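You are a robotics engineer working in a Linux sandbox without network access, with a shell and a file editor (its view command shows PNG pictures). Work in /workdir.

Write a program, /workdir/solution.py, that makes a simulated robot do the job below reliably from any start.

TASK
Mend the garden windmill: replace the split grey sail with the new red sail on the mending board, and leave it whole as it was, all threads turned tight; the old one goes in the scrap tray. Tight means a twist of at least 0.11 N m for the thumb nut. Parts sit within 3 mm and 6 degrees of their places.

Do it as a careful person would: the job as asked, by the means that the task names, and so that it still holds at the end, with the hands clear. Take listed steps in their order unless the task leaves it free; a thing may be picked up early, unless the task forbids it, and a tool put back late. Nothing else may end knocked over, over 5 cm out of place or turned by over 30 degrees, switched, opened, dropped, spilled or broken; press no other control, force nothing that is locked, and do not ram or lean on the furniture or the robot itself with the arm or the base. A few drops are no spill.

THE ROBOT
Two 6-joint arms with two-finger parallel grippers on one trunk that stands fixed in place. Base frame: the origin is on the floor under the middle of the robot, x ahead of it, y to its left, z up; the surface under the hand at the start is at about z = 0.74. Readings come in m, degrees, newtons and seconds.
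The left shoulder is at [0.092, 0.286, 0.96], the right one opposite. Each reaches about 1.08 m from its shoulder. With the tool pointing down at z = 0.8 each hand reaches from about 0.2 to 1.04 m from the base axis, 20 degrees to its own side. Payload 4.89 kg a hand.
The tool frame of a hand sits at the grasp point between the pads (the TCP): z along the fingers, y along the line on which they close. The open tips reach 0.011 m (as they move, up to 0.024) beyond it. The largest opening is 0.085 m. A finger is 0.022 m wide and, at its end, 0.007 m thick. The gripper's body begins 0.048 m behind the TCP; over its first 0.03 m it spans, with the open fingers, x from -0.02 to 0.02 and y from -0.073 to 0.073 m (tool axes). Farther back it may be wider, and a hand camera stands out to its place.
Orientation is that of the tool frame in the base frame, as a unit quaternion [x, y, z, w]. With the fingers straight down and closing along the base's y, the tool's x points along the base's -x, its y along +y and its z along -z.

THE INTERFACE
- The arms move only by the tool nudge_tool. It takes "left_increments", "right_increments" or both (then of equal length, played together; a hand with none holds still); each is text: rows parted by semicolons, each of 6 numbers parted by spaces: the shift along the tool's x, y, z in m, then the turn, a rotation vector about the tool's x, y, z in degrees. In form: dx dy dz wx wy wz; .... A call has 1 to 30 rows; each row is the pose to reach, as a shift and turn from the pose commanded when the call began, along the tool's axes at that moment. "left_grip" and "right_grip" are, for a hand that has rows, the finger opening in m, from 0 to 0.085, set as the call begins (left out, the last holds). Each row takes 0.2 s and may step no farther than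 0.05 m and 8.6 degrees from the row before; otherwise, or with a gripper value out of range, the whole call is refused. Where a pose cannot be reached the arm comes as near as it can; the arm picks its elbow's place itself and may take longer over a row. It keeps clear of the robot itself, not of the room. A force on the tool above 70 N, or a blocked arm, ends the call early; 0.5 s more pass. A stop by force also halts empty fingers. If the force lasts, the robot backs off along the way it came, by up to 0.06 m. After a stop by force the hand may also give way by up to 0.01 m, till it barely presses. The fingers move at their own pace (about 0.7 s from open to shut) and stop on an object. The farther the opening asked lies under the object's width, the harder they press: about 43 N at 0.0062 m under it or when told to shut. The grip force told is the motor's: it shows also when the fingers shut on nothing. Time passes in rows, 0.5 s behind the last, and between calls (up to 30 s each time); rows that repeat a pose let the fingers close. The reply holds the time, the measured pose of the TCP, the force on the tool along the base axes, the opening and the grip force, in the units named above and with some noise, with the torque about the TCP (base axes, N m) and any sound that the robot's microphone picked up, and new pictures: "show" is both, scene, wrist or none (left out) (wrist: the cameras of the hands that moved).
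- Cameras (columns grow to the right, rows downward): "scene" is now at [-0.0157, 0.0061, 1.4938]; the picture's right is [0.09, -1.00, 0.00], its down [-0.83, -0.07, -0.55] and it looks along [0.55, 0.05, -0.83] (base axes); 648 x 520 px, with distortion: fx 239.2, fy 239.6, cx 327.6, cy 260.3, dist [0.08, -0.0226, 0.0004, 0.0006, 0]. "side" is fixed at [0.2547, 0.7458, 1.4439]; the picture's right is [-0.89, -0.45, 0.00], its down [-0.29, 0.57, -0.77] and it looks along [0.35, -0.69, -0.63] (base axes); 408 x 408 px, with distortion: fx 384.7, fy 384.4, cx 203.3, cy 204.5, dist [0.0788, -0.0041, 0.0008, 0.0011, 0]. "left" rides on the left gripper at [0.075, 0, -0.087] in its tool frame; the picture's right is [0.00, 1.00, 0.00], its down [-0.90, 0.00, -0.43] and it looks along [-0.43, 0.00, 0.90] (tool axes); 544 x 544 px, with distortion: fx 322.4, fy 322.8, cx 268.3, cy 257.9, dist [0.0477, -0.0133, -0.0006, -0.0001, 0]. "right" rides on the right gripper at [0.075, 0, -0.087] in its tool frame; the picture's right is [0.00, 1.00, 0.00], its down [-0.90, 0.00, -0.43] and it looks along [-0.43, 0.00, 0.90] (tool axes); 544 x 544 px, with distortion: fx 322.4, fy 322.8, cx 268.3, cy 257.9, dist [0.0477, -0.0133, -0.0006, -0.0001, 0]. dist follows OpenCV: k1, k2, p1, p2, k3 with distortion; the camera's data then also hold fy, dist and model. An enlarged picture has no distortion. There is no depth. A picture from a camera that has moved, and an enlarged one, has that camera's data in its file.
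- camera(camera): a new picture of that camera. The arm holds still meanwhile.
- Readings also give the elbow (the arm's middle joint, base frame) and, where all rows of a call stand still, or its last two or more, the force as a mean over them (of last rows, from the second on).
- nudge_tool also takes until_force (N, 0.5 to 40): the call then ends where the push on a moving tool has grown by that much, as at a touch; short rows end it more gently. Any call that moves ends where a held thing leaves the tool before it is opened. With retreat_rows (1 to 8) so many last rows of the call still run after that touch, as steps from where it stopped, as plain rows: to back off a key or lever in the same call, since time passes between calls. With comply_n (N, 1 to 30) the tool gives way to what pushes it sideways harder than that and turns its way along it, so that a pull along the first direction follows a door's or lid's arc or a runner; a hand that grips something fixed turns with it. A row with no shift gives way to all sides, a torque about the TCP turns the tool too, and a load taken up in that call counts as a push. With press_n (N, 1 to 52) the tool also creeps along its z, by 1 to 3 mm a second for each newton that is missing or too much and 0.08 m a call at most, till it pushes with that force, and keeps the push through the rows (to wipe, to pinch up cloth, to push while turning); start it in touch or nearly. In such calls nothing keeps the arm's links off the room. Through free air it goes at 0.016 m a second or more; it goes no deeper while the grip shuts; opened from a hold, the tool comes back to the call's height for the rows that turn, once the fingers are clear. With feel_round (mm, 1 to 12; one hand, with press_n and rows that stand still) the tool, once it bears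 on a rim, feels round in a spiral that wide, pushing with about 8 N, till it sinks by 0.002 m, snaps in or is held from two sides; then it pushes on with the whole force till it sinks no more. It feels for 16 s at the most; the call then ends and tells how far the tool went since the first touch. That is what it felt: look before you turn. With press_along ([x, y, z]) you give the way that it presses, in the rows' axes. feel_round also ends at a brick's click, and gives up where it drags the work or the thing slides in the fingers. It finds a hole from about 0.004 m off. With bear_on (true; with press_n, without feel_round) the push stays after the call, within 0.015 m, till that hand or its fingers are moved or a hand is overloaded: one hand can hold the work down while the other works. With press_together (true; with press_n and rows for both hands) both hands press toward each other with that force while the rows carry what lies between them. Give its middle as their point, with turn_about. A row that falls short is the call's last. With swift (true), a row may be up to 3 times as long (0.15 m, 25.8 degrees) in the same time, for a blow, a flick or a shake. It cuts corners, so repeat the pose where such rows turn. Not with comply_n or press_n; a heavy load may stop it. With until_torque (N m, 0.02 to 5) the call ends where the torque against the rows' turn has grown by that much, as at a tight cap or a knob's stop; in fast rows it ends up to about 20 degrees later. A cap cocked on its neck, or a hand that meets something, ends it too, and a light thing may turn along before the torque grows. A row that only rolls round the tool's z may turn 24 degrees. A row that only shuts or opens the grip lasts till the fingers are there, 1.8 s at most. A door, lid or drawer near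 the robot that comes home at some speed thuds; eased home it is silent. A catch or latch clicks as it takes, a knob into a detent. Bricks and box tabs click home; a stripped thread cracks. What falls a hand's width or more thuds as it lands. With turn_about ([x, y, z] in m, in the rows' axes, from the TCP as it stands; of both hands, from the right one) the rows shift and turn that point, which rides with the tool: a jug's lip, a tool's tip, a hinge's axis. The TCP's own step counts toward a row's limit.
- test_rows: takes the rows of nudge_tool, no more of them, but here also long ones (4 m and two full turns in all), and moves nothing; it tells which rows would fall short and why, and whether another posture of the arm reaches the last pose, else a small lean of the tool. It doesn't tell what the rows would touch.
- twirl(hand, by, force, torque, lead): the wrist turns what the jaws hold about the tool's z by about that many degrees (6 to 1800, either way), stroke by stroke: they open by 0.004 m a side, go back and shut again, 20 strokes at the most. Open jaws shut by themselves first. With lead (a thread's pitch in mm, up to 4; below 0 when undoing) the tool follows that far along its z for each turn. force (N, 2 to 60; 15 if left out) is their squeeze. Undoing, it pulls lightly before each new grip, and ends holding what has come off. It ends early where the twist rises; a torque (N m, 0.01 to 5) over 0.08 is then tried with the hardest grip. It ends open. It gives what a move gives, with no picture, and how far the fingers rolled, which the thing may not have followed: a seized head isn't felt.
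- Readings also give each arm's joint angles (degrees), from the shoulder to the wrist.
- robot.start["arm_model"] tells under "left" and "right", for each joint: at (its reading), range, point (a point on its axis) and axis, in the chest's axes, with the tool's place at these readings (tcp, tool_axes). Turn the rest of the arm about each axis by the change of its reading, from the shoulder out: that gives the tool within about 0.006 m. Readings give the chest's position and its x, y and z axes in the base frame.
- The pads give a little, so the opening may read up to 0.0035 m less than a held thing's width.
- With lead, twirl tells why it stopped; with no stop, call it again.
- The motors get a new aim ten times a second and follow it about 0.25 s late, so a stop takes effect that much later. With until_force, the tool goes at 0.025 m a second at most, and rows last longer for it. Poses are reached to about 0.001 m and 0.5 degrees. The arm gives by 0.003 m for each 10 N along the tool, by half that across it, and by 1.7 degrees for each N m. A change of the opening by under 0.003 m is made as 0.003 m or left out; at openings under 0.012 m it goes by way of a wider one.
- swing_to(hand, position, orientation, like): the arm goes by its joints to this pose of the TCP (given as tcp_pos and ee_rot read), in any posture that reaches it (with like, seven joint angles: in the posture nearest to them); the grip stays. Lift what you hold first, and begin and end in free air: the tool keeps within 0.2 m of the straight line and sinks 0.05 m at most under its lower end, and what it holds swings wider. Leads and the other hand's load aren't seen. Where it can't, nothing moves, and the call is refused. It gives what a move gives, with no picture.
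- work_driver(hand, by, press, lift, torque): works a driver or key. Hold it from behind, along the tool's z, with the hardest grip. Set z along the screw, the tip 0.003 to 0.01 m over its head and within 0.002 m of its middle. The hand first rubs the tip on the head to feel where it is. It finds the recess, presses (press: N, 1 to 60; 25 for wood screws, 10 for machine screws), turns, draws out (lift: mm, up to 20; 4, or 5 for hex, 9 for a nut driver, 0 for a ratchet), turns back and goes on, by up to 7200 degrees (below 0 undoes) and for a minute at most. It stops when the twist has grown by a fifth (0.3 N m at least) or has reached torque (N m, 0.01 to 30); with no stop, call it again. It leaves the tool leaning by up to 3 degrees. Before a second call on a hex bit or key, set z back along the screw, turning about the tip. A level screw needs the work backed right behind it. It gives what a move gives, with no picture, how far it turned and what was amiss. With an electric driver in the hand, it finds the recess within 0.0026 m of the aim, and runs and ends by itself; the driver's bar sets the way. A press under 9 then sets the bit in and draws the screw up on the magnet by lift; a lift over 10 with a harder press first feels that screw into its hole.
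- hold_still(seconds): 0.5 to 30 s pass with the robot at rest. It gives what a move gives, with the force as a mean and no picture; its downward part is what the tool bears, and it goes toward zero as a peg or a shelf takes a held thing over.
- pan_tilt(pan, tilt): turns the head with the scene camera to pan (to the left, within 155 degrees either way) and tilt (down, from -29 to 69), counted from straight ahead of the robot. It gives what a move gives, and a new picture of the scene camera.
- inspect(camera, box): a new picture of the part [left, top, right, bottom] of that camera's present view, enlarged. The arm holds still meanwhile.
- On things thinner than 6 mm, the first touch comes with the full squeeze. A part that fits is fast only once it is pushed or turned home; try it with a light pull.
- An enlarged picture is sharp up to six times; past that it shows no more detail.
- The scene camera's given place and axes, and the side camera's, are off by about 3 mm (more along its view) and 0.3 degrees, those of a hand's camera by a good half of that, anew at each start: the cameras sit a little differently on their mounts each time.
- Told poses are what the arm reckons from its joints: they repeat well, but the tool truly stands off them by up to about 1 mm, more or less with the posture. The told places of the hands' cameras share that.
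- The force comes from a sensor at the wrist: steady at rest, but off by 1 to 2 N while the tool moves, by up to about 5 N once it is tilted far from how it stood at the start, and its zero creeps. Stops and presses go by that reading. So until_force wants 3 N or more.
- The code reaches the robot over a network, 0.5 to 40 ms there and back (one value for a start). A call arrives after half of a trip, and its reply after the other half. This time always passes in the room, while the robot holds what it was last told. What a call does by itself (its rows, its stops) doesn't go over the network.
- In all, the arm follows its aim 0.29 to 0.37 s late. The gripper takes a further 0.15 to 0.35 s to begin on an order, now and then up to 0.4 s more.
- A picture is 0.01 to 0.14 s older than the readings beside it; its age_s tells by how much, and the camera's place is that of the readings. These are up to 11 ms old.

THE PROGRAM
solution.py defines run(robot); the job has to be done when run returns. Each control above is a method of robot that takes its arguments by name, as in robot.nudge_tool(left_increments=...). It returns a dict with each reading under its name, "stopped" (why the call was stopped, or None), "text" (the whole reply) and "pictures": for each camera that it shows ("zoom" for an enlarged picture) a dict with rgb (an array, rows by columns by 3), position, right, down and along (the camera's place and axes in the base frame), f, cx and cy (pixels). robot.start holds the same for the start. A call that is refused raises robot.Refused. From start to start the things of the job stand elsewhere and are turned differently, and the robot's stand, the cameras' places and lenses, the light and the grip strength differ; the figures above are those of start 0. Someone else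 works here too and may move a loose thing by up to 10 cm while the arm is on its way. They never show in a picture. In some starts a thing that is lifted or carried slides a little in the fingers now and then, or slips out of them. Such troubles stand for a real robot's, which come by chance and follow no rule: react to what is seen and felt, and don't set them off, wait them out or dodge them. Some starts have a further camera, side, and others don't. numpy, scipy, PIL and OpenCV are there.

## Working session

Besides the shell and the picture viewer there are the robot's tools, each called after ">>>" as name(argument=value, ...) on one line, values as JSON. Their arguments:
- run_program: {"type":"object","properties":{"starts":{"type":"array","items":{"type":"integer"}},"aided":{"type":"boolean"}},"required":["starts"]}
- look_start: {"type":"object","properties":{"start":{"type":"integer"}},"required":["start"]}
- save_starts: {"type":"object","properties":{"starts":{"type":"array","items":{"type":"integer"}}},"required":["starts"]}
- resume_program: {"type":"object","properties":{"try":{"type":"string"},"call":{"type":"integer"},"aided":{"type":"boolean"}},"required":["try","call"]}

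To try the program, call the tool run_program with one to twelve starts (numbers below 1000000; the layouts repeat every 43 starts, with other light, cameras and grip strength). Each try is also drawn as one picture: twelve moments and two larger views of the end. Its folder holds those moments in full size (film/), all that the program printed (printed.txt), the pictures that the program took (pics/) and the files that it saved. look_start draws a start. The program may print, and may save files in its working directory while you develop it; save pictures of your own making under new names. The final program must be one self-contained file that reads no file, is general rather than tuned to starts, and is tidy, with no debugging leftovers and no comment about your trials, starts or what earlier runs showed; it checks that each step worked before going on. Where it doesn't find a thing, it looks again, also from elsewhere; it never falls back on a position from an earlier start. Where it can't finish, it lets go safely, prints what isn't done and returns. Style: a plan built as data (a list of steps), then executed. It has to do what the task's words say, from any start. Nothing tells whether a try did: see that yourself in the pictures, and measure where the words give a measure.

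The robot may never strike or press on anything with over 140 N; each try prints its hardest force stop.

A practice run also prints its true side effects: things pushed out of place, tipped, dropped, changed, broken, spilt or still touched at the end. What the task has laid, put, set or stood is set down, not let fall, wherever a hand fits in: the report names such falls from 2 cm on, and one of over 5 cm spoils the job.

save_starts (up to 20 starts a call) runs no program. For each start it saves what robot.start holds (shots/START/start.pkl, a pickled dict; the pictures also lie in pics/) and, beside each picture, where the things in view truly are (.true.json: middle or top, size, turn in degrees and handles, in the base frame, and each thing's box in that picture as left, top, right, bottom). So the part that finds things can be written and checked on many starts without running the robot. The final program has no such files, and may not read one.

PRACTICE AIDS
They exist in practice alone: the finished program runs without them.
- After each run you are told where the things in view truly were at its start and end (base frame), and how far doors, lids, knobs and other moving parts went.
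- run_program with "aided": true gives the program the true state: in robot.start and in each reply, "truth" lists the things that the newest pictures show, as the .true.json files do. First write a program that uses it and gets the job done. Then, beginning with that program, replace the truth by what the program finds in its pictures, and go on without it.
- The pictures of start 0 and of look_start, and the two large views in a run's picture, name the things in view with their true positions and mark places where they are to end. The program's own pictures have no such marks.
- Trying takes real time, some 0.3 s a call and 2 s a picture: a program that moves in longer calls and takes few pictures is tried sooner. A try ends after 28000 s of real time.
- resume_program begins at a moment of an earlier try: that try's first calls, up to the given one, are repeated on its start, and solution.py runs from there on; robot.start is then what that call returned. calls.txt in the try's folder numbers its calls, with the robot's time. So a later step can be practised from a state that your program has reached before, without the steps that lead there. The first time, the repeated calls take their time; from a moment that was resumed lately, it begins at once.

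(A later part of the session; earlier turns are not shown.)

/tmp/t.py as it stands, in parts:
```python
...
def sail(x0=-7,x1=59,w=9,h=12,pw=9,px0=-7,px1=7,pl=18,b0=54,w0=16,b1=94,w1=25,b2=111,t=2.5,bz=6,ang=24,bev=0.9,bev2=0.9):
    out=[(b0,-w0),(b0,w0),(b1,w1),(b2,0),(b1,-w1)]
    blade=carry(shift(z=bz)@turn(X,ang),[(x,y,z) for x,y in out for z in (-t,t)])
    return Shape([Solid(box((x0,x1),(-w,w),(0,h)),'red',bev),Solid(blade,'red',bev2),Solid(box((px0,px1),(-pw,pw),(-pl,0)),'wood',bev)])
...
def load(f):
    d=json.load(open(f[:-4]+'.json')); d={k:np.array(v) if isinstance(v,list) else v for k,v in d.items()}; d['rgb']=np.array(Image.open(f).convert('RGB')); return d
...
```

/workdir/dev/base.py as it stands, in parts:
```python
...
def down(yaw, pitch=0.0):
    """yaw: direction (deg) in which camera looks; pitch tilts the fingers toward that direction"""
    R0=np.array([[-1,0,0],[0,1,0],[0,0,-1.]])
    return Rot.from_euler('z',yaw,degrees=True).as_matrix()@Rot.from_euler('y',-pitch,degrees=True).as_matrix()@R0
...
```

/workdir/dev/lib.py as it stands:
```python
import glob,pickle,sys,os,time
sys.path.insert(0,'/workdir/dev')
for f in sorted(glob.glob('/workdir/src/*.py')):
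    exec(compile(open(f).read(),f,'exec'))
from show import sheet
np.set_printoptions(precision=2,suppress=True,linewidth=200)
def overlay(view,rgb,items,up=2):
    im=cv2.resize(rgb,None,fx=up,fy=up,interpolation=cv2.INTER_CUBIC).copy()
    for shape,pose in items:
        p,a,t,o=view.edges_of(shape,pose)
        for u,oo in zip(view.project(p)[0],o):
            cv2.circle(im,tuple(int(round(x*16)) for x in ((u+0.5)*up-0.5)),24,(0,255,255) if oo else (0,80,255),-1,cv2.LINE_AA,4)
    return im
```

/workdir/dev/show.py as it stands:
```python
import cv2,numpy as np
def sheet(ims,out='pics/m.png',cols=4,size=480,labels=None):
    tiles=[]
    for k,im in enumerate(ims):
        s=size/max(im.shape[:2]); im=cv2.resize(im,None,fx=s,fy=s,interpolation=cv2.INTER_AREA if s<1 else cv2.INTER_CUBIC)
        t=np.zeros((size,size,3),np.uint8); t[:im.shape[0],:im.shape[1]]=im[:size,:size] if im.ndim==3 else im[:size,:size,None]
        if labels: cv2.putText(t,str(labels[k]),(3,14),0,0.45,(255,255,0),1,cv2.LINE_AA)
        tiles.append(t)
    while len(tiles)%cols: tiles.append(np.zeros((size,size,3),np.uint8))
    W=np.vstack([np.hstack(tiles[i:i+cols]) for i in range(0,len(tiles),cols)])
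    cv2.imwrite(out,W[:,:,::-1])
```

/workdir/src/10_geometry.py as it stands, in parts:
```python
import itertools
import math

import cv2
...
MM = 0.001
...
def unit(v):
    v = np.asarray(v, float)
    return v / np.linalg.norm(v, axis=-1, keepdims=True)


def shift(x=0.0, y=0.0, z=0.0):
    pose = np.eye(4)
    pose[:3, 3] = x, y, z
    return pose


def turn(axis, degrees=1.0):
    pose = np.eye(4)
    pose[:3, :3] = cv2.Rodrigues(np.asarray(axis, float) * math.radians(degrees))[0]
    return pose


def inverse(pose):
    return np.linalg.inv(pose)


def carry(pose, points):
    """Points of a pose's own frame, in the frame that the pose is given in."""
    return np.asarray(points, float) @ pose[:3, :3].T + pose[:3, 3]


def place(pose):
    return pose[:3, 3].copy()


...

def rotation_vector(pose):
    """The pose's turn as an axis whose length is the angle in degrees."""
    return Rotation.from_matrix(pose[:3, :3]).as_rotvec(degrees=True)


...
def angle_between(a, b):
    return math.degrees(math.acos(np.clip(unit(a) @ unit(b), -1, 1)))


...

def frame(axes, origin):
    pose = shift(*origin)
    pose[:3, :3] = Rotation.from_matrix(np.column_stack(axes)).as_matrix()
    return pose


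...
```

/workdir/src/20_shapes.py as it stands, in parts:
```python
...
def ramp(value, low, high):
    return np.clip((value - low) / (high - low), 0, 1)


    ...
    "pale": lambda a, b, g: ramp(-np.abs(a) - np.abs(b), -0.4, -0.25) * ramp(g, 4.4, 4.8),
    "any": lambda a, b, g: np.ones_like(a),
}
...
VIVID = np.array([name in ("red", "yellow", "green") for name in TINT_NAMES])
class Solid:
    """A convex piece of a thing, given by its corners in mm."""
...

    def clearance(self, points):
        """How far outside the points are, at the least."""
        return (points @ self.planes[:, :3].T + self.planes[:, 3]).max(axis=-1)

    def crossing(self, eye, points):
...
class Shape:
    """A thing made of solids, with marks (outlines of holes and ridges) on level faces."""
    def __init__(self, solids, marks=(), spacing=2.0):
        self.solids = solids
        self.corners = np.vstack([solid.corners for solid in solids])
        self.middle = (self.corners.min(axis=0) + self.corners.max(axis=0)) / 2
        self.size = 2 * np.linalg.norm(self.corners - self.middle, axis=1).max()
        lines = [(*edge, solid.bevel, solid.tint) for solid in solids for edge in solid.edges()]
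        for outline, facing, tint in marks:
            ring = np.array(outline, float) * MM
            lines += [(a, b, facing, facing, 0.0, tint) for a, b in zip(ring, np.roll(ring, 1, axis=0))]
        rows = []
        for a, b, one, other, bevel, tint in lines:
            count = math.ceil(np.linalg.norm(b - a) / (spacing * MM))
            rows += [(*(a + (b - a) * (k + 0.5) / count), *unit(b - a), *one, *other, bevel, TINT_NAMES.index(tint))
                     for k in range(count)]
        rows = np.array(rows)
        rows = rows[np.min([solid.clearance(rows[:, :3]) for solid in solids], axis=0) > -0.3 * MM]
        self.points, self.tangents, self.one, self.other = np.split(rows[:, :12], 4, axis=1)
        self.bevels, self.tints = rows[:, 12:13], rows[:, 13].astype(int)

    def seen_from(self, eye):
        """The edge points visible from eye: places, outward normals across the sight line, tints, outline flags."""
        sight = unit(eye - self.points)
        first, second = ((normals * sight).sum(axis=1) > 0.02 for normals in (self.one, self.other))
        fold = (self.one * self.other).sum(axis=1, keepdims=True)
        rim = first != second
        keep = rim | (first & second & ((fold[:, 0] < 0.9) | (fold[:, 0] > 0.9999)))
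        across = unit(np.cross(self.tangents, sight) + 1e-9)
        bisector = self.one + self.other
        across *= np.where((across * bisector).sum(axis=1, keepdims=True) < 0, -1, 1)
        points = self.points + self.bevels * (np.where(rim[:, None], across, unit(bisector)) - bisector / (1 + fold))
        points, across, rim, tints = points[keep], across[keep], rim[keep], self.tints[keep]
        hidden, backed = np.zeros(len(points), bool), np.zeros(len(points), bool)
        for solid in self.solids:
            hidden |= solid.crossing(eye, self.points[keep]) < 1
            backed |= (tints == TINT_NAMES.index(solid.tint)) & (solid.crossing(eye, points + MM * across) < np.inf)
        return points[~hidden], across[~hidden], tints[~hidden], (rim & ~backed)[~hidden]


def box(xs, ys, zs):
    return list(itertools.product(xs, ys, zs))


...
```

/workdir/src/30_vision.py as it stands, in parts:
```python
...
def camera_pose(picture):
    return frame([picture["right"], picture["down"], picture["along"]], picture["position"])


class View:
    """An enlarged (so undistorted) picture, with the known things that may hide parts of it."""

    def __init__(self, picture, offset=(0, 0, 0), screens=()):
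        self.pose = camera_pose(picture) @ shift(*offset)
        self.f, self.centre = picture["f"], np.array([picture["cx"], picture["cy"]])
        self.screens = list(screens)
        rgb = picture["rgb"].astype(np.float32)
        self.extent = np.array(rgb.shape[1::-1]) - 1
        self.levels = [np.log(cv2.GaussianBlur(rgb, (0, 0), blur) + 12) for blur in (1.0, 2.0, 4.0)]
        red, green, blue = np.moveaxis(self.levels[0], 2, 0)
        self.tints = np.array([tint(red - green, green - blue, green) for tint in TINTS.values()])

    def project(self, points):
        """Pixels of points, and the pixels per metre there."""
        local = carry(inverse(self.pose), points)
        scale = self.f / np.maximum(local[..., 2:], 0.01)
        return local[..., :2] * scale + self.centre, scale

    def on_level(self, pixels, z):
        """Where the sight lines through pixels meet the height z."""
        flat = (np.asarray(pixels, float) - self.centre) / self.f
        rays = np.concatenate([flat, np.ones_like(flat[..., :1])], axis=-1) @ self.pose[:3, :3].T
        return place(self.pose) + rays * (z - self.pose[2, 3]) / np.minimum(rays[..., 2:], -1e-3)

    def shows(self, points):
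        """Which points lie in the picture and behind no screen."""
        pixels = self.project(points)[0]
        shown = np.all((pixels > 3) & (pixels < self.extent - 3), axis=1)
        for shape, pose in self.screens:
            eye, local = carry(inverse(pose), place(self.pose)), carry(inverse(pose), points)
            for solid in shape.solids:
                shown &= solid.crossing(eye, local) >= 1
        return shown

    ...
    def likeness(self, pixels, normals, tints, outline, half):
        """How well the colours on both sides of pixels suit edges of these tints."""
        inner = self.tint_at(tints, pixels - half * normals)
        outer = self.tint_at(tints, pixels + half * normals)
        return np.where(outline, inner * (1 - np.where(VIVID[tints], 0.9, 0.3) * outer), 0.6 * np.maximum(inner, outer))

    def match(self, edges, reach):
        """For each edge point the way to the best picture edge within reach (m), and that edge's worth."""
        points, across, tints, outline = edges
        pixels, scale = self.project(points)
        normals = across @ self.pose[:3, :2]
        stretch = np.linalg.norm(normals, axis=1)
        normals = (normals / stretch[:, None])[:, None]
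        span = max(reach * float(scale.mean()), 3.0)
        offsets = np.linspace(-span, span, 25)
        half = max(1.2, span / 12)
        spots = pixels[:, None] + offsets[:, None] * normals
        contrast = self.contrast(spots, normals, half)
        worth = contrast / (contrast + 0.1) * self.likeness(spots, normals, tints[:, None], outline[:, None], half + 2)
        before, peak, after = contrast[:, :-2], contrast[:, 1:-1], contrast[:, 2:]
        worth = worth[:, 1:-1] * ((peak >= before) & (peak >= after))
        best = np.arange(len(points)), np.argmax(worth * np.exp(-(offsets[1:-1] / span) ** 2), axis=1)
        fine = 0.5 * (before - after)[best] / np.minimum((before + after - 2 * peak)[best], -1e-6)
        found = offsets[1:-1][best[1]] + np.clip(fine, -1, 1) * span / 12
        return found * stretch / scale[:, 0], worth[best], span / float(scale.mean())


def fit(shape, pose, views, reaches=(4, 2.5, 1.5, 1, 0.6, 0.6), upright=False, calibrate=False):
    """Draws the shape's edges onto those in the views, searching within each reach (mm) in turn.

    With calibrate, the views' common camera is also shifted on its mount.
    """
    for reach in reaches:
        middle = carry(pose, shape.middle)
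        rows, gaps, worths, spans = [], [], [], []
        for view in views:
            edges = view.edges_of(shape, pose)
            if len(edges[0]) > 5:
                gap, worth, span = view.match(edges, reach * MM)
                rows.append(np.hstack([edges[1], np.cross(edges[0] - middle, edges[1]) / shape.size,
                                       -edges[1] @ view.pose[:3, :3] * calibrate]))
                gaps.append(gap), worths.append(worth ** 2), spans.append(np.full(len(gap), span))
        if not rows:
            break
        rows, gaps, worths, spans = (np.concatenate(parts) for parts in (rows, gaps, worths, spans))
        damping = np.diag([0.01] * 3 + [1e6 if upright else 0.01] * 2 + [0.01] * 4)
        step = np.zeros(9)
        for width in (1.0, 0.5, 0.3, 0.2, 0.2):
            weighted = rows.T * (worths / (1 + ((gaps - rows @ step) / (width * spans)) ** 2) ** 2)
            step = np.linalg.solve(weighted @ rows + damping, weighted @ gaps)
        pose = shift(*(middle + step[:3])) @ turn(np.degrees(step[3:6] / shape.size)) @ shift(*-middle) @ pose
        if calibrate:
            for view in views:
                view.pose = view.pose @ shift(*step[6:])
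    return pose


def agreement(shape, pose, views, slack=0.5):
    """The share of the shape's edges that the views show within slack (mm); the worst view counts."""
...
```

```bash
cd /workdir && cat > dev/handfit.py <<'E'
exec(open('dev/lib.py').read())
def tip_reach(gap): return math.sqrt(0.0575**2-(gap/2-0.0055)**2)-0.033
def hand_solids(gap):
    h,t=gap/2/MM,tip_reach(gap)/MM
    prof=[(11,[(h,t),(h+7,t),(h,t-38),(h+7,t-38)]),
          (13.5,[(h+7,t-15),(h+14,t-20),(h+32,t-48),(h+32,t-57),(h+1,t-50)]),
          (19.5,[(h+1,t-40),(h+14,t-40),(h+32,t-52),(68,-62),(68,-92),(7,-85)])]
    S=[Solid([(x,side*y,z) for x in (-w,w) for y,z in p]) for w,p in prof for side in (1,-1)]
    S+=[Solid(box((-37.5,37.5),(-43,43),(-150,-68))),Solid(box((40,100),(-25,25),(-115,-75)))]
    return S
L=pickle.load(open('runs/010_start0/log.pkl','rb'))
ims=[]
for e in L:
    v=View(e['pic']); S=Shape(hand_solids(e['gap']),spacing=3)
    im=overlay(v,e['pic']['rgb'],[(S,e['A'])],up=2)
    ims.append(im[100:900,150:950])
sheet(ims,cols=3,size=640,labels=[e['tag'] for e in L])
E
python3 dev/handfit.py
```

```text
(no output)
```

View /workdir/pics/m.png

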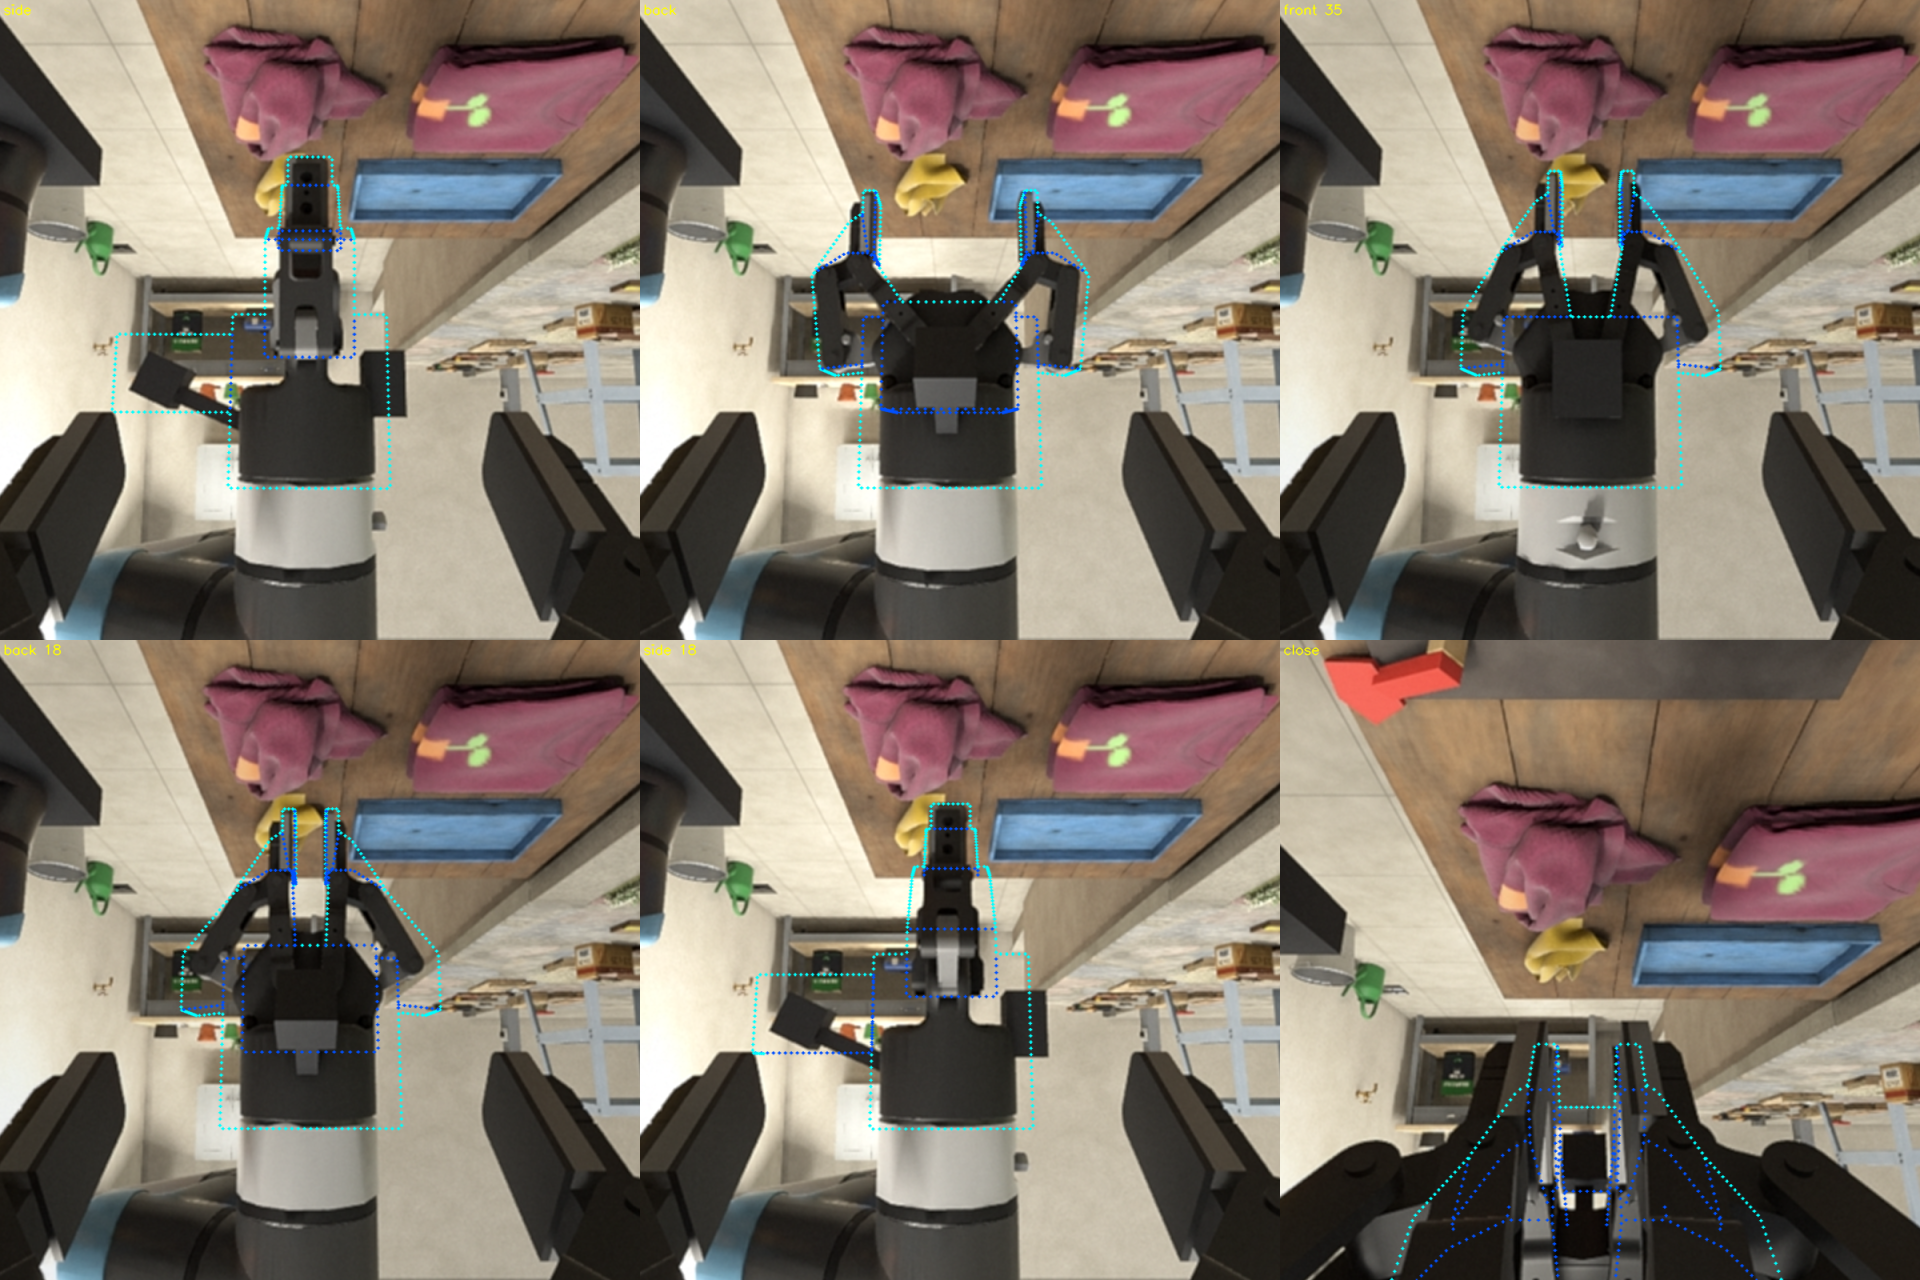

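```bash
cd /workdir && cp -r src src_old0 && python3 - <<'E'
import re
g=open('src/10_geometry.py').read()
g=g.replace('''import itertools
import math
''','''"""Mends the garden windmill: the split grey sail goes to the scrap tray and the new red one takes its place.

Every thing is found by fitting a model of its edges to camera pictures. The plan is the list at the end.
"""
import functools
import itertools
import math
from collections import namedtuple
''')
g=g.replace('''def rotation_vector(pose):''','''def about(point, pose):
    """The same turn, about a point."""
    return shift(*point) @ pose @ shift(*-np.asarray(point))


def rotation_vector(pose):''')
g=g.replace('''def frame(axes, origin):''','''def lean(tool):
    """How many degrees the fingers are from pointing straight down."""
    return angle_between(tool[:3, 2], -Z)


def frame(axes, origin):''')
open('src/10_geometry.py','w').write(g)

s=open('src/20_shapes.py').read()
s=s.replace('''    "any": lambda''','''    "steel": lambda a, b, g: ramp(-np.abs(a) - np.abs(b), -0.4, -0.25),
    "any": lambda''')
s=s.replace('''    def clearance(self, points):
        """How far outside the points are, at the least."""''','''    def moved(self, pose):
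        return Solid(carry(pose, self.corners) / MM, self.tint, self.bevel / MM)

    def clearance(self, points):
        """How far outside the points are, at the least."""''')
s=s.replace('''        rows = rows[np.min([solid.clearance(rows[:, :3]) for solid in solids], axis=0) > -0.3 * MM]
''','''        rows = rows[self.clearance(rows[:, :3]) > -0.3 * MM]
''')
s=s.replace('''    def seen_from(self, eye):''','''    def clearance(self, points):
        return np.min([solid.clearance(points) for solid in self.solids], axis=0)

    def seen_from(self, eye):''')
i=s.index('def box(xs')
s=s[:i]+'''def room_between(shape, pose, other, other_pose):
    """The free space between two shapes; negative where they overlap."""
    relative = inverse(other_pose) @ pose
    apart = np.linalg.norm(carry(relative, shape.middle) - other.middle) - (shape.size + other.size) / 2
    if apart > 0.02:
        return apart
    return min(other.clearance(carry(relative, np.vstack([shape.points, shape.corners]))).min(),
               shape.clearance(carry(inverse(relative), np.vstack([other.points, other.corners]))).min())


def underside(shape, pose):
    return carry(pose, shape.corners)[:, 2].min()


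def laid(shape, attitude, point):
    """The pose of a shape that lies in this attitude with its middle over a point of a level surface."""
    middle = carry(attitude, shape.middle)
    return shift(*(point - np.array([middle[0], middle[1], underside(shape, attitude)]))) @ attitude


def box(xs, ys, zs):
    return list(itertools.product(xs, ys, zs))


def polygon(radius, *heights, sides=24):
    angles = np.arange(sides) * 2 * math.pi / sides
    return [(radius * math.cos(a), radius * math.sin(a), z) for z in heights for a in angles]
'''
open('src/20_shapes.py','w').write(s)
E
cat > src/25_parts.py <<'E'


# ---------------------------------------------------------------- the hand and the things of the job

def tip_reach(gap):
    """How far the finger tips stand beyond the TCP at an opening."""
    return math.sqrt(0.0575 ** 2 - (gap / 2 - 0.0055) ** 2) - 0.033


@functools.lru_cache(maxsize=None)
def hand_shape(gap_mm, whole=True):
    """The gripper in its tool frame; without whole, only what its own camera sees of it."""
    h, t = gap_mm / 2, tip_reach(gap_mm * MM) / MM
    finger = [(h, t), (h + 7, t), (h + 13, t - 7), (h + 14, t - 38), (h, t - 38)]
    linkage = [(h + 1, t - 38), (h + 14, t - 36), (h + 32, t - 47), (58 + h / 4, -62), (58 + h / 4, -90), (7, -85)]
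    solids = [Solid([(x, side * y, z) for x in (-half, half) for y, z in outline])
              for half, outline in ((11, finger), (19, linkage)) for side in (1, -1)]
    solids.append(Solid(box((-20, 20), (-43, 43), (-90, -63))))
    if whole:
        solids += [Solid(box((-54, 40), (-40, 40), (-260, -82))), Solid(box((40, 98), (-20, 20), (-120, -80)))]
    return Shape(solids, spacing=5)


Grip = namedtuple("Grip", "pose width cost")


def grips_across(point, closing, width, depths):
    """Tool poses, in a thing's frame, whose fingers close on a point from all round; sizes in mm.

    The tips pass the point by one of the depths; the first is the best.
    """
    first = unit(np.cross(closing, X if abs(closing[0]) < 0.5 and abs(closing[2]) > 0.5 else Z))
    for across, angle, (rank, depth) in itertools.product((closing, -closing), range(0, 360, 15), enumerate(depths)):
        along = carry(turn(closing, angle), first)
        origin = np.array(point) * MM + (depth * MM - tip_reach(width * MM)) * along
        yield Grip(frame([np.cross(across, along), across, along], origin), width * MM, 0.4 * rank)


def ring_grips(height, width, depths, step):
    return [grip for angle in np.arange(step / 2, 180, step)
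            for grip in grips_across((0, 0, height), carry(turn(Z, angle), X), width, depths)]


def ring_shape(solids, height, bore):
    tint = solids[0].tint
    return Shape(solids, [(polygon(bore, height), Z, tint), (polygon(bore, 0), -Z, tint)])


BLADE_PITCH = shift(z=6) @ turn(X, 23.7)


def sail_shape(tint):
    """A sail: x runs from its peg to its tip, and the origin is where the peg meets the arm."""
    blade = [(x, side * y, z) for x, y in ((52.7, 16), (94.5, 24.9), (110.5, 0)) for side in (1, -1) for z in (-2.5, 2.5)]
    return Shape([Solid(box((-7, 58.7), (-9, 9), (0, 12)), tint, 1),
                  Solid(np.unique(carry(BLADE_PITCH, blade), axis=0), tint, 0.9),
                  Solid(box((-7, 7), (-9, 9), (-18, 0)), "wood", 1)])


def sail_seat(quarter, droop=0.0):
    """A sail's pose in the hub; once let go, it droops over the hub's edge."""
    return turn(Z, 90 * quarter) @ shift(19 * MM) @ about(13 * MM * X, turn(Y, droop))


def both_ways(*halves):
    return [(-half, half) for half in halves]


# The hub's frame lies on the stud in the hub's top face, with x along the split sail.
STUD_TOP, THREAD_PITCH, SAIL_DROOP = 48 * MM, 1.25 * MM, 2.5
HUB = Shape([Solid(box(*both_ways(32, 32), (-24, 0)), "wood", 1), Solid(polygon(4, 0, 47) + polygon(3, 48))])
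DISC = ring_shape([Solid(polygon(27, 0, 12), "yellow")], 12, 4.5)
BEAD = ring_shape([Solid(polygon(10.95, 0, 14), "green")], 14, 4.6)
NUT = ring_shape([Solid(polygon(15.95, 4.3, 17.2, sides=8), "black"), Solid(polygon(10.9, 0, 4.3), "black")], 17.2, 4.24)
RED_SAIL, PALE_SAIL = sail_shape("red"), sail_shape("pale")
TRAY = Shape([Solid(box(*both_ways(85, 60), (0, 4)), "steel")]
             + [Solid(box((81 * side, 85 * side), (-60, 60), (0, 28)), "steel") for side in (1, -1)]
             + [Solid(box((-85, 85), (56 * side, 60 * side), (0, 28)), "steel") for side in (1, -1)], spacing=4)

# The board's frame lies in its top face under the hub, with y along the stake.
HUB_HEIGHT = 60 * MM
STAKE = Shape([Solid(box((-20, 20), (-30, 320), (0, 20)), "wood", 1)], spacing=5)
BOARD = Shape([Solid(box((-150, 170), (-340, 340), (-12, 0))),             # the board
               Solid(box((-900, 900), (-900, 900), (-50, -12))),           # the table
               Solid(box((-110, -70), (-235, -165), (0, 24))),             # the holder for a spare sail
               Solid(box((-32, 32), (-42, 30), (0, 36))),                  # the chocks at the stake's head
               Solid(box((-32, 32), (220, 250), (0, 20)))], spacing=12)    # and at its foot
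SURROUNDINGS = Shape([Solid([(x, y, z) for x, z in ((175, 0), (240, 265), (500, 265), (500, 0)) for y in (-300, 400)])]
                     + [Solid(box((-200, 500), (410 * side, 900 * side), (0, 80))) for side in (1, -1)], spacing=40)

SAIL_GRIPS = [*grips_across((30, 0, 6), Y, 18, (5, 2)), *grips_across((37, 0, 6), Y, 18, (5.5, 2)),
              *grips_across((0, 0, -11), Y, 18, (6, 2)), *grips_across((0, 0, -3), Z, 30, (6, 2)),
              *grips_across((84, 0, 6), BLADE_PITCH[:3, 2], 5, (0, -8))]
SAIL_RESTS = [turn(Y, 12 * (abs(roll) < 60)) @ turn(X, roll) for roll in range(-170, 190, 40)]
UPRIGHT, ON_SIDE, UPSIDE_DOWN = np.eye(4), turn(X, 90) @ turn(Z, 22.5), turn(X, 180)


class Thing:
    """Something on the bench. It lies loose or rides on its carrier, which is the hub or an arm.

    rests are the attitudes that it may lie in, and period the turn after which it looks the same upright.
    """

    def __init__(self, name, shape, rests=(UPRIGHT,), period=360, grips=(), seat=None):
        self.name, self.shape, self.rests, self.period, self.grips, self.seat = name, shape, rests, period, grips, seat
        self.carrier, self.local, self.lost = None, None, True

    @property
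    def pose(self):
        return self.local if self.carrier is None else self.carrier.pose @ self.local

    @property
    def middle(self):
        return carry(self.pose, self.shape.middle)

    def settle(self, pose, carrier=None):
        self.carrier, self.lost = carrier, False
        self.local = pose if carrier is None else inverse(carrier.pose) @ pose

    def lose(self):
        self.settle(self.pose)
        self.lost = True
E
python3 - <<'E'
v=open('/workdir/src/30_vision.py').read()
v=v.replace('''    def __init__(self, picture, offset=(0, 0, 0), screens=()):
        self.pose = camera_pose(picture) @ shift(*offset)
        self.f, self.centre = picture["f"], np.array([picture["cx"], picture["cy"]])
        self.screens = list(screens)
''','''    def __init__(self, picture, pose, screens=()):
        self.pose, self.screens = pose, list(screens)
        self.f, self.centre = picture["f"], np.array([picture["cx"], picture["cy"]])
''')
i=v.index('    def on_level'); j=v.index('    def shows')
v=v[:i]+v[j:]
v=v.replace('''    def match(self, edges, reach):''','''    def edge_map(self, tint, outline, direction, stride):
        """At every stride-th pixel, the worth of the best edge nearby that faces one of sixteen directions."""
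        pixels = np.dstack(np.meshgrid(*(np.arange(0.0, size, stride) for size in self.extent)))
        normal = np.array([math.cos(direction * math.pi / 8), math.sin(direction * math.pi / 8)])
        half = max(1.2, 0.7 * stride)
        contrast = np.maximum(self.contrast(pixels, normal, half) - self.contrast(pixels, normal[::-1] * (1, -1), half), 0)
        worth = contrast / (contrast + 0.1) * self.likeness(pixels, normal, tint, outline, half + 1.5)
        near = cv2.dilate(worth.astype(np.float32), cv2.getStructuringElement(cv2.MORPH_ELLIPSE, (5, 5)))
        return np.pad(cv2.GaussianBlur(near, (0, 0), 1.0), 1)

    def match(self, edges, reach):''')
v=v.replace('''def fit(shape, pose, views, reaches=(4, 2.5, 1.5, 1, 0.6, 0.6), upright=False, calibrate=False):
    """Draws the shape's edges onto those in the views, searching within each reach (mm) in turn.

    With calibrate, the views' common camera is also shifted on its mount.
    """
    for reach in reaches:
''','''# What a fit leaves as it is, of the shifts along and the turns about the base's x, y and z.
FREE, LEVEL, FLAT = [], [3, 4], [2, 3, 4]


def fit(shape, pose, views, widest=5.0, finest=0.6, held=FREE, calibrate=False):
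    """Draws the shape's edges onto those in the views, searching ever nearer, from widest to finest (mm).

    With calibrate, the views' common camera is also shifted on its mount.
    """
    damping = np.diag([1e6 if freedom in held else 0.01 for freedom in range(9)])
    for reach in [*np.geomspace(widest, finest, 2 + round(2.2 * math.log(widest / finest))), finest]:
''')
v=v.replace('''        damping = np.diag([0.01] * 3 + [1e6 if upright else 0.01] * 2 + [0.01] * 4)
''','')
v=v.replace('''        pose = shift(*(middle + step[:3])) @ turn(np.degrees(step[3:6] / shape.size)) @ shift(*-middle) @ pose
''','''        pose = shift(*step[:3]) @ about(middle, turn(np.degrees(step[3:6] / shape.size))) @ pose
''')
v+='''

def scan(thing, shape, view, centre, radius):
    """Rough poses in which a thing may lie on the level of centre within a radius, the best first."""
    slack = max(2.5 * MM, shape.size / 25)
    stride = max(1.0, slack * float(view.project(centre)[1][0]) / 2.5)
    edge_map = functools.lru_cache(maxsize=None)(lambda *kind: view.edge_map(*kind, stride))
    steps = np.arange(-radius, radius, slack)
    moves = np.array([(x, y, 0) for x in steps for y in steps if math.hypot(x, y) < radius])
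    pixels = view.project(centre + moves + shape.middle[2] * Z)[0]
    possible = np.all((pixels > 0) & (pixels < view.extent), axis=1)
    for tint in {tint for tint in shape.tints if VIVID[tint]}:
        away = cv2.distanceTransform((view.tints[tint] < 0.6).astype(np.uint8), cv2.DIST_L2, 3)
        columns, rows = np.clip(pixels, 0, view.extent).astype(int).T
        possible &= away[rows, columns] < (0.35 * shape.size + 10 * MM) * view.project(centre)[1][0]
    moves, found = moves[possible], []
    for rest in thing.rests if len(moves) else ():
        period = thing.period if abs(rest[2, 2]) > 0.999 else 360
        for yaw in np.linspace(0, period, math.ceil(math.radians(period) * shape.size / slack / 4), endpoint=False):
            pose = laid(shape, turn(Z, yaw) @ rest, centre)
            edges = shape.seen_from(carry(inverse(pose), place(view.pose)))
            chosen = np.linspace(0, len(edges[0]) - 1, 64).astype(int)
            points, across, tints, outline = (column[chosen] for column in edges)
            normals = across @ pose[:3, :3].T @ view.pose[:3, :2]
            directions = np.rint(np.arctan2(normals[:, 1], normals[:, 0]) * 8 / math.pi).astype(int) % 16
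            score = 0
            for point, *kind in zip(carry(pose, points), tints, outline, directions):
                worth = edge_map(*kind)
                cells = np.clip(view.project(point + moves)[0] / stride + 1.5, 0, np.array(worth.shape[::-1]) - 1)
                score = score + worth[cells[:, 1].astype(int), cells[:, 0].astype(int)]
            for _ in range(3):
                best = np.argmax(score)
                found.append((score[best], shift(*moves[best]) @ pose))
                score[np.linalg.norm(moves - moves[best], axis=1) < shape.size / 2] = 0
    return [pose for _, pose in sorted(found, key=lambda entry: -entry[0])]
'''
open('/workdir/src/30_vision.py','w').write(v)
E
cat > dev/t_scan.py <<'E'
exec(open('dev/lib.py').read())
def tr(e,name): return [t for t in e['truth'] if t['name']==name]
mill=Shape(HUB.solids+[s.moved(T) for sh,T in [(PALE_SAIL,sail_seat(0,2.5)),(PALE_SAIL,sail_seat(1,2.5)),(RED_SAIL,sail_seat(2,2.5)),(PALE_SAIL,sail_seat(3,2.5)),(DISC,shift(z=.013)),(BEAD,shift(z=.025)),(NUT,shift(z=.039))] for s in sh.solids])
ims=[];lab=[]
for n in (0,13,23,39):
    L=pickle.load(open(f'runs/008_start{n}/log.pkl','rb'))
    e=[e for e in L if e['tag']=='scene'][0]; v=View(e['pic'],camera_pose(e['pic']))
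    hub=np.array(tr(e,'windmill hub')[0]['centre']); c=np.array([hub[0],hub[1]-0.1,0.752])
    items=[]
    for th,z,held in ((Thing('mill',mill),0.788,LEVEL),(Thing('tray',TRAY,period=180),0.752,FLAT),(Thing('red',RED_SAIL,SAIL_RESTS),0.752,FREE)):
        t=time.time(); P=scan(th,th.shape,v,c*[1,1,0]+[0,0,z],0.4); t1=time.time()-t
        if th.name=='red': P=[p for p in P if np.linalg.norm(place(p)[:2]-hub[:2]-[0.05,0.05])>0.11]
        R=[fit(th.shape,p,[v],th.shape.size/MM/20,2,held) for p in P[:4]]
        A=[agreement(th.shape,p,[v],2) for p in R]
        b=R[int(np.argmax(A))]
        print(n,th.name,'%.1fs'%t1,np.round(A,2),np.round(carry(b,th.shape.middle)*1e3),np.round(Rotation.from_matrix(b[:3,:3]).as_euler('ZYX',degrees=True)))
        items.append((th.shape,b))
    print('   truth',hub,[(t['centre'],t['yaw']) for t in tr(e,'scrap tray')+tr(e,'red sail')])
    ims.append(overlay(v,e['pic']['rgb'],items))
sheet(ims,cols=2,size=900)
E
python3 dev/t_scan.py
```

```text
0 mill 1.2s [0.93 0.93 0.93 0.64] [500. 168. 832.] [-135.    0.   -0.]
0 tray 0.5s [0.85 0.72 0.85 0.8 ] [572.   4. 766.] [45. -0. -0.]
0 red 5.8s [0.98 0.93 0.98 0.98] [ 361. -144.  756.] [-150.   19.  -19.]
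   truth [0.51 0.17 0.8 ] [([0.56, 0.22, 0.81], 45.0), ([0.37, -0.146, 0.756], -151.0)]
13 mill 1.3s [0.93 0.93 0.93 0.63] [605.  22. 833.] [-135.    0.    0.]
13 tray 0.6s [0.98 0.66 0.98 0.98] [ 697. -223.  766.] [90.  0. -0.]
13 red 6.0s [0.9  0.9  0.9  0.81] [ 519. -316.  767.] [-110.   -1.  -90.]
   truth [0.61 0.02 0.8 ] [([0.7, -0.225, 0.766], -90.0), ([0.66, 0.07, 0.81], 45.0), ([0.525, -0.32, 0.763], -110.0)]
23 mill 1.3s [0.94 0.94 0.94 0.66] [699. 170. 833.] [-135.    0.    0.]
23 tray 0.6s [0.58 0.58 0.78 0.9 ] [743.  27. 766.] [30. -0. -0.]
23 red 6.5s [0.97 0.95 0.76 0.97] [ 602. -148.  777.] [-116.   11.  -22.]
   truth [0.71 0.17 0.8 ] [([0.76, 0.22, 0.81], 45.0), ([0.626, -0.153, 0.757], -110.0)]
39 mill 1.3s [0.89 0.89 0.89 0.6 ] [602.  19. 831.] [-135.    0.    0.]
39 tray 0.6s [0.77 0.97 0.97 0.77] [ 694. -225.  766.] [90. -0. -0.]
39 red 5.7s [0.92 0.92 0.8  0.92] [ 486. -100.  763.] [-163.   -0.  170.]
   truth [0.61 0.02 0.8 ] [([0.7, -0.225, 0.766], -90.0), ([0.66, 0.07, 0.81], 45.0), ([0.488, -0.1, 0.765], -163.0)]
```

View /workdir/pics/m.png

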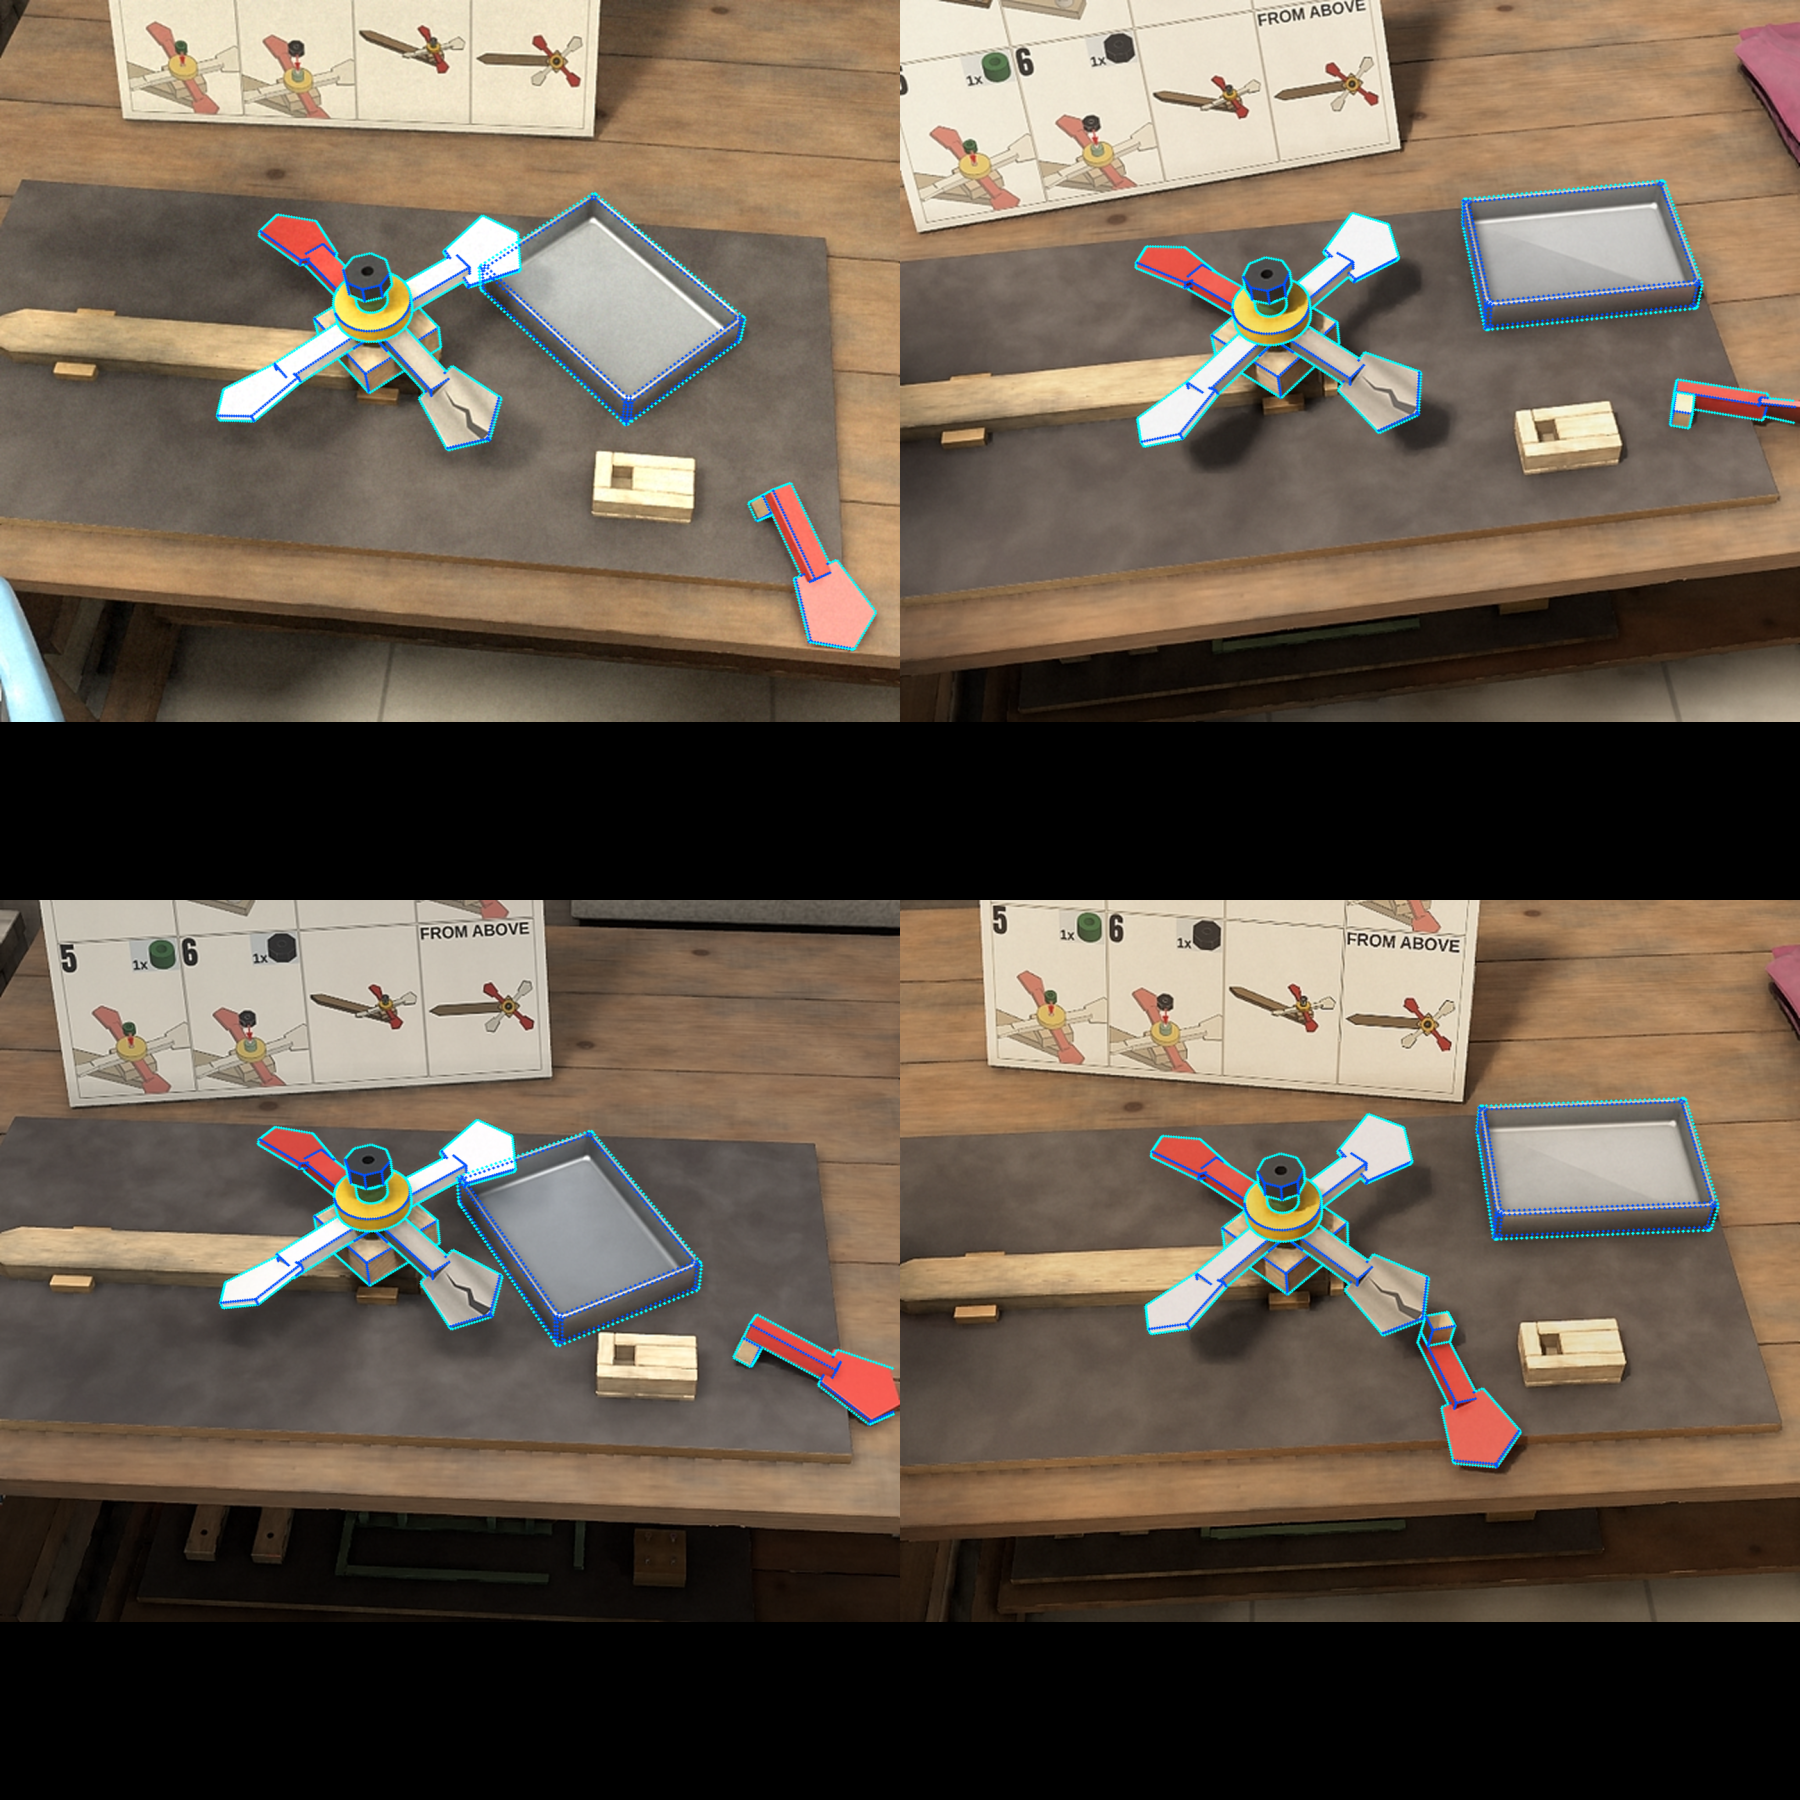

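```bash
cd /workdir && cat > dev/t_tray.py <<'E'
exec(open('dev/lib.py').read())
def tr(e,name): return [t for t in e['truth'] if t['name']==name]
ims=[]
for n in (0,13,23,39):
    L=pickle.load(open(f'runs/008_start{n}/log.pkl','rb'))
    e=[e for e in L if e['tag']=='tray'][0]; v=View(e['pic'],camera_pose(e['pic']))
    t=tr(e,'scrap tray')[0]; T=shift(*t['centre'][:2],0.752)@turn(Z,t['yaw'])
    b=fit(TRAY,T,[v],5,1,FLAT); print(np.round((place(b)-place(T))*1e3,1),agreement(TRAY,b,[v],1))
    im=overlay(v,e['pic']['rgb'],[(TRAY,b)],up=3); c=(v.project(place(b))[0]*3).astype(int)
    ims.append(im[max(0,c[1]-480):c[1]+480,max(0,c[0]-480):c[0]+480])
sheet(ims,cols=2,size=800)
E
python3 dev/t_tray.py
```

```text
[ 2.4 -1.5 -0. ] 0.8226663698094435
[ 0.4  0.9 -0. ] 0.9147207137434034
[-0.  -0.1 -0. ] 0.8856417814872335
[ 0.8 -2.7 -0. ] 0.7639089387380018
```

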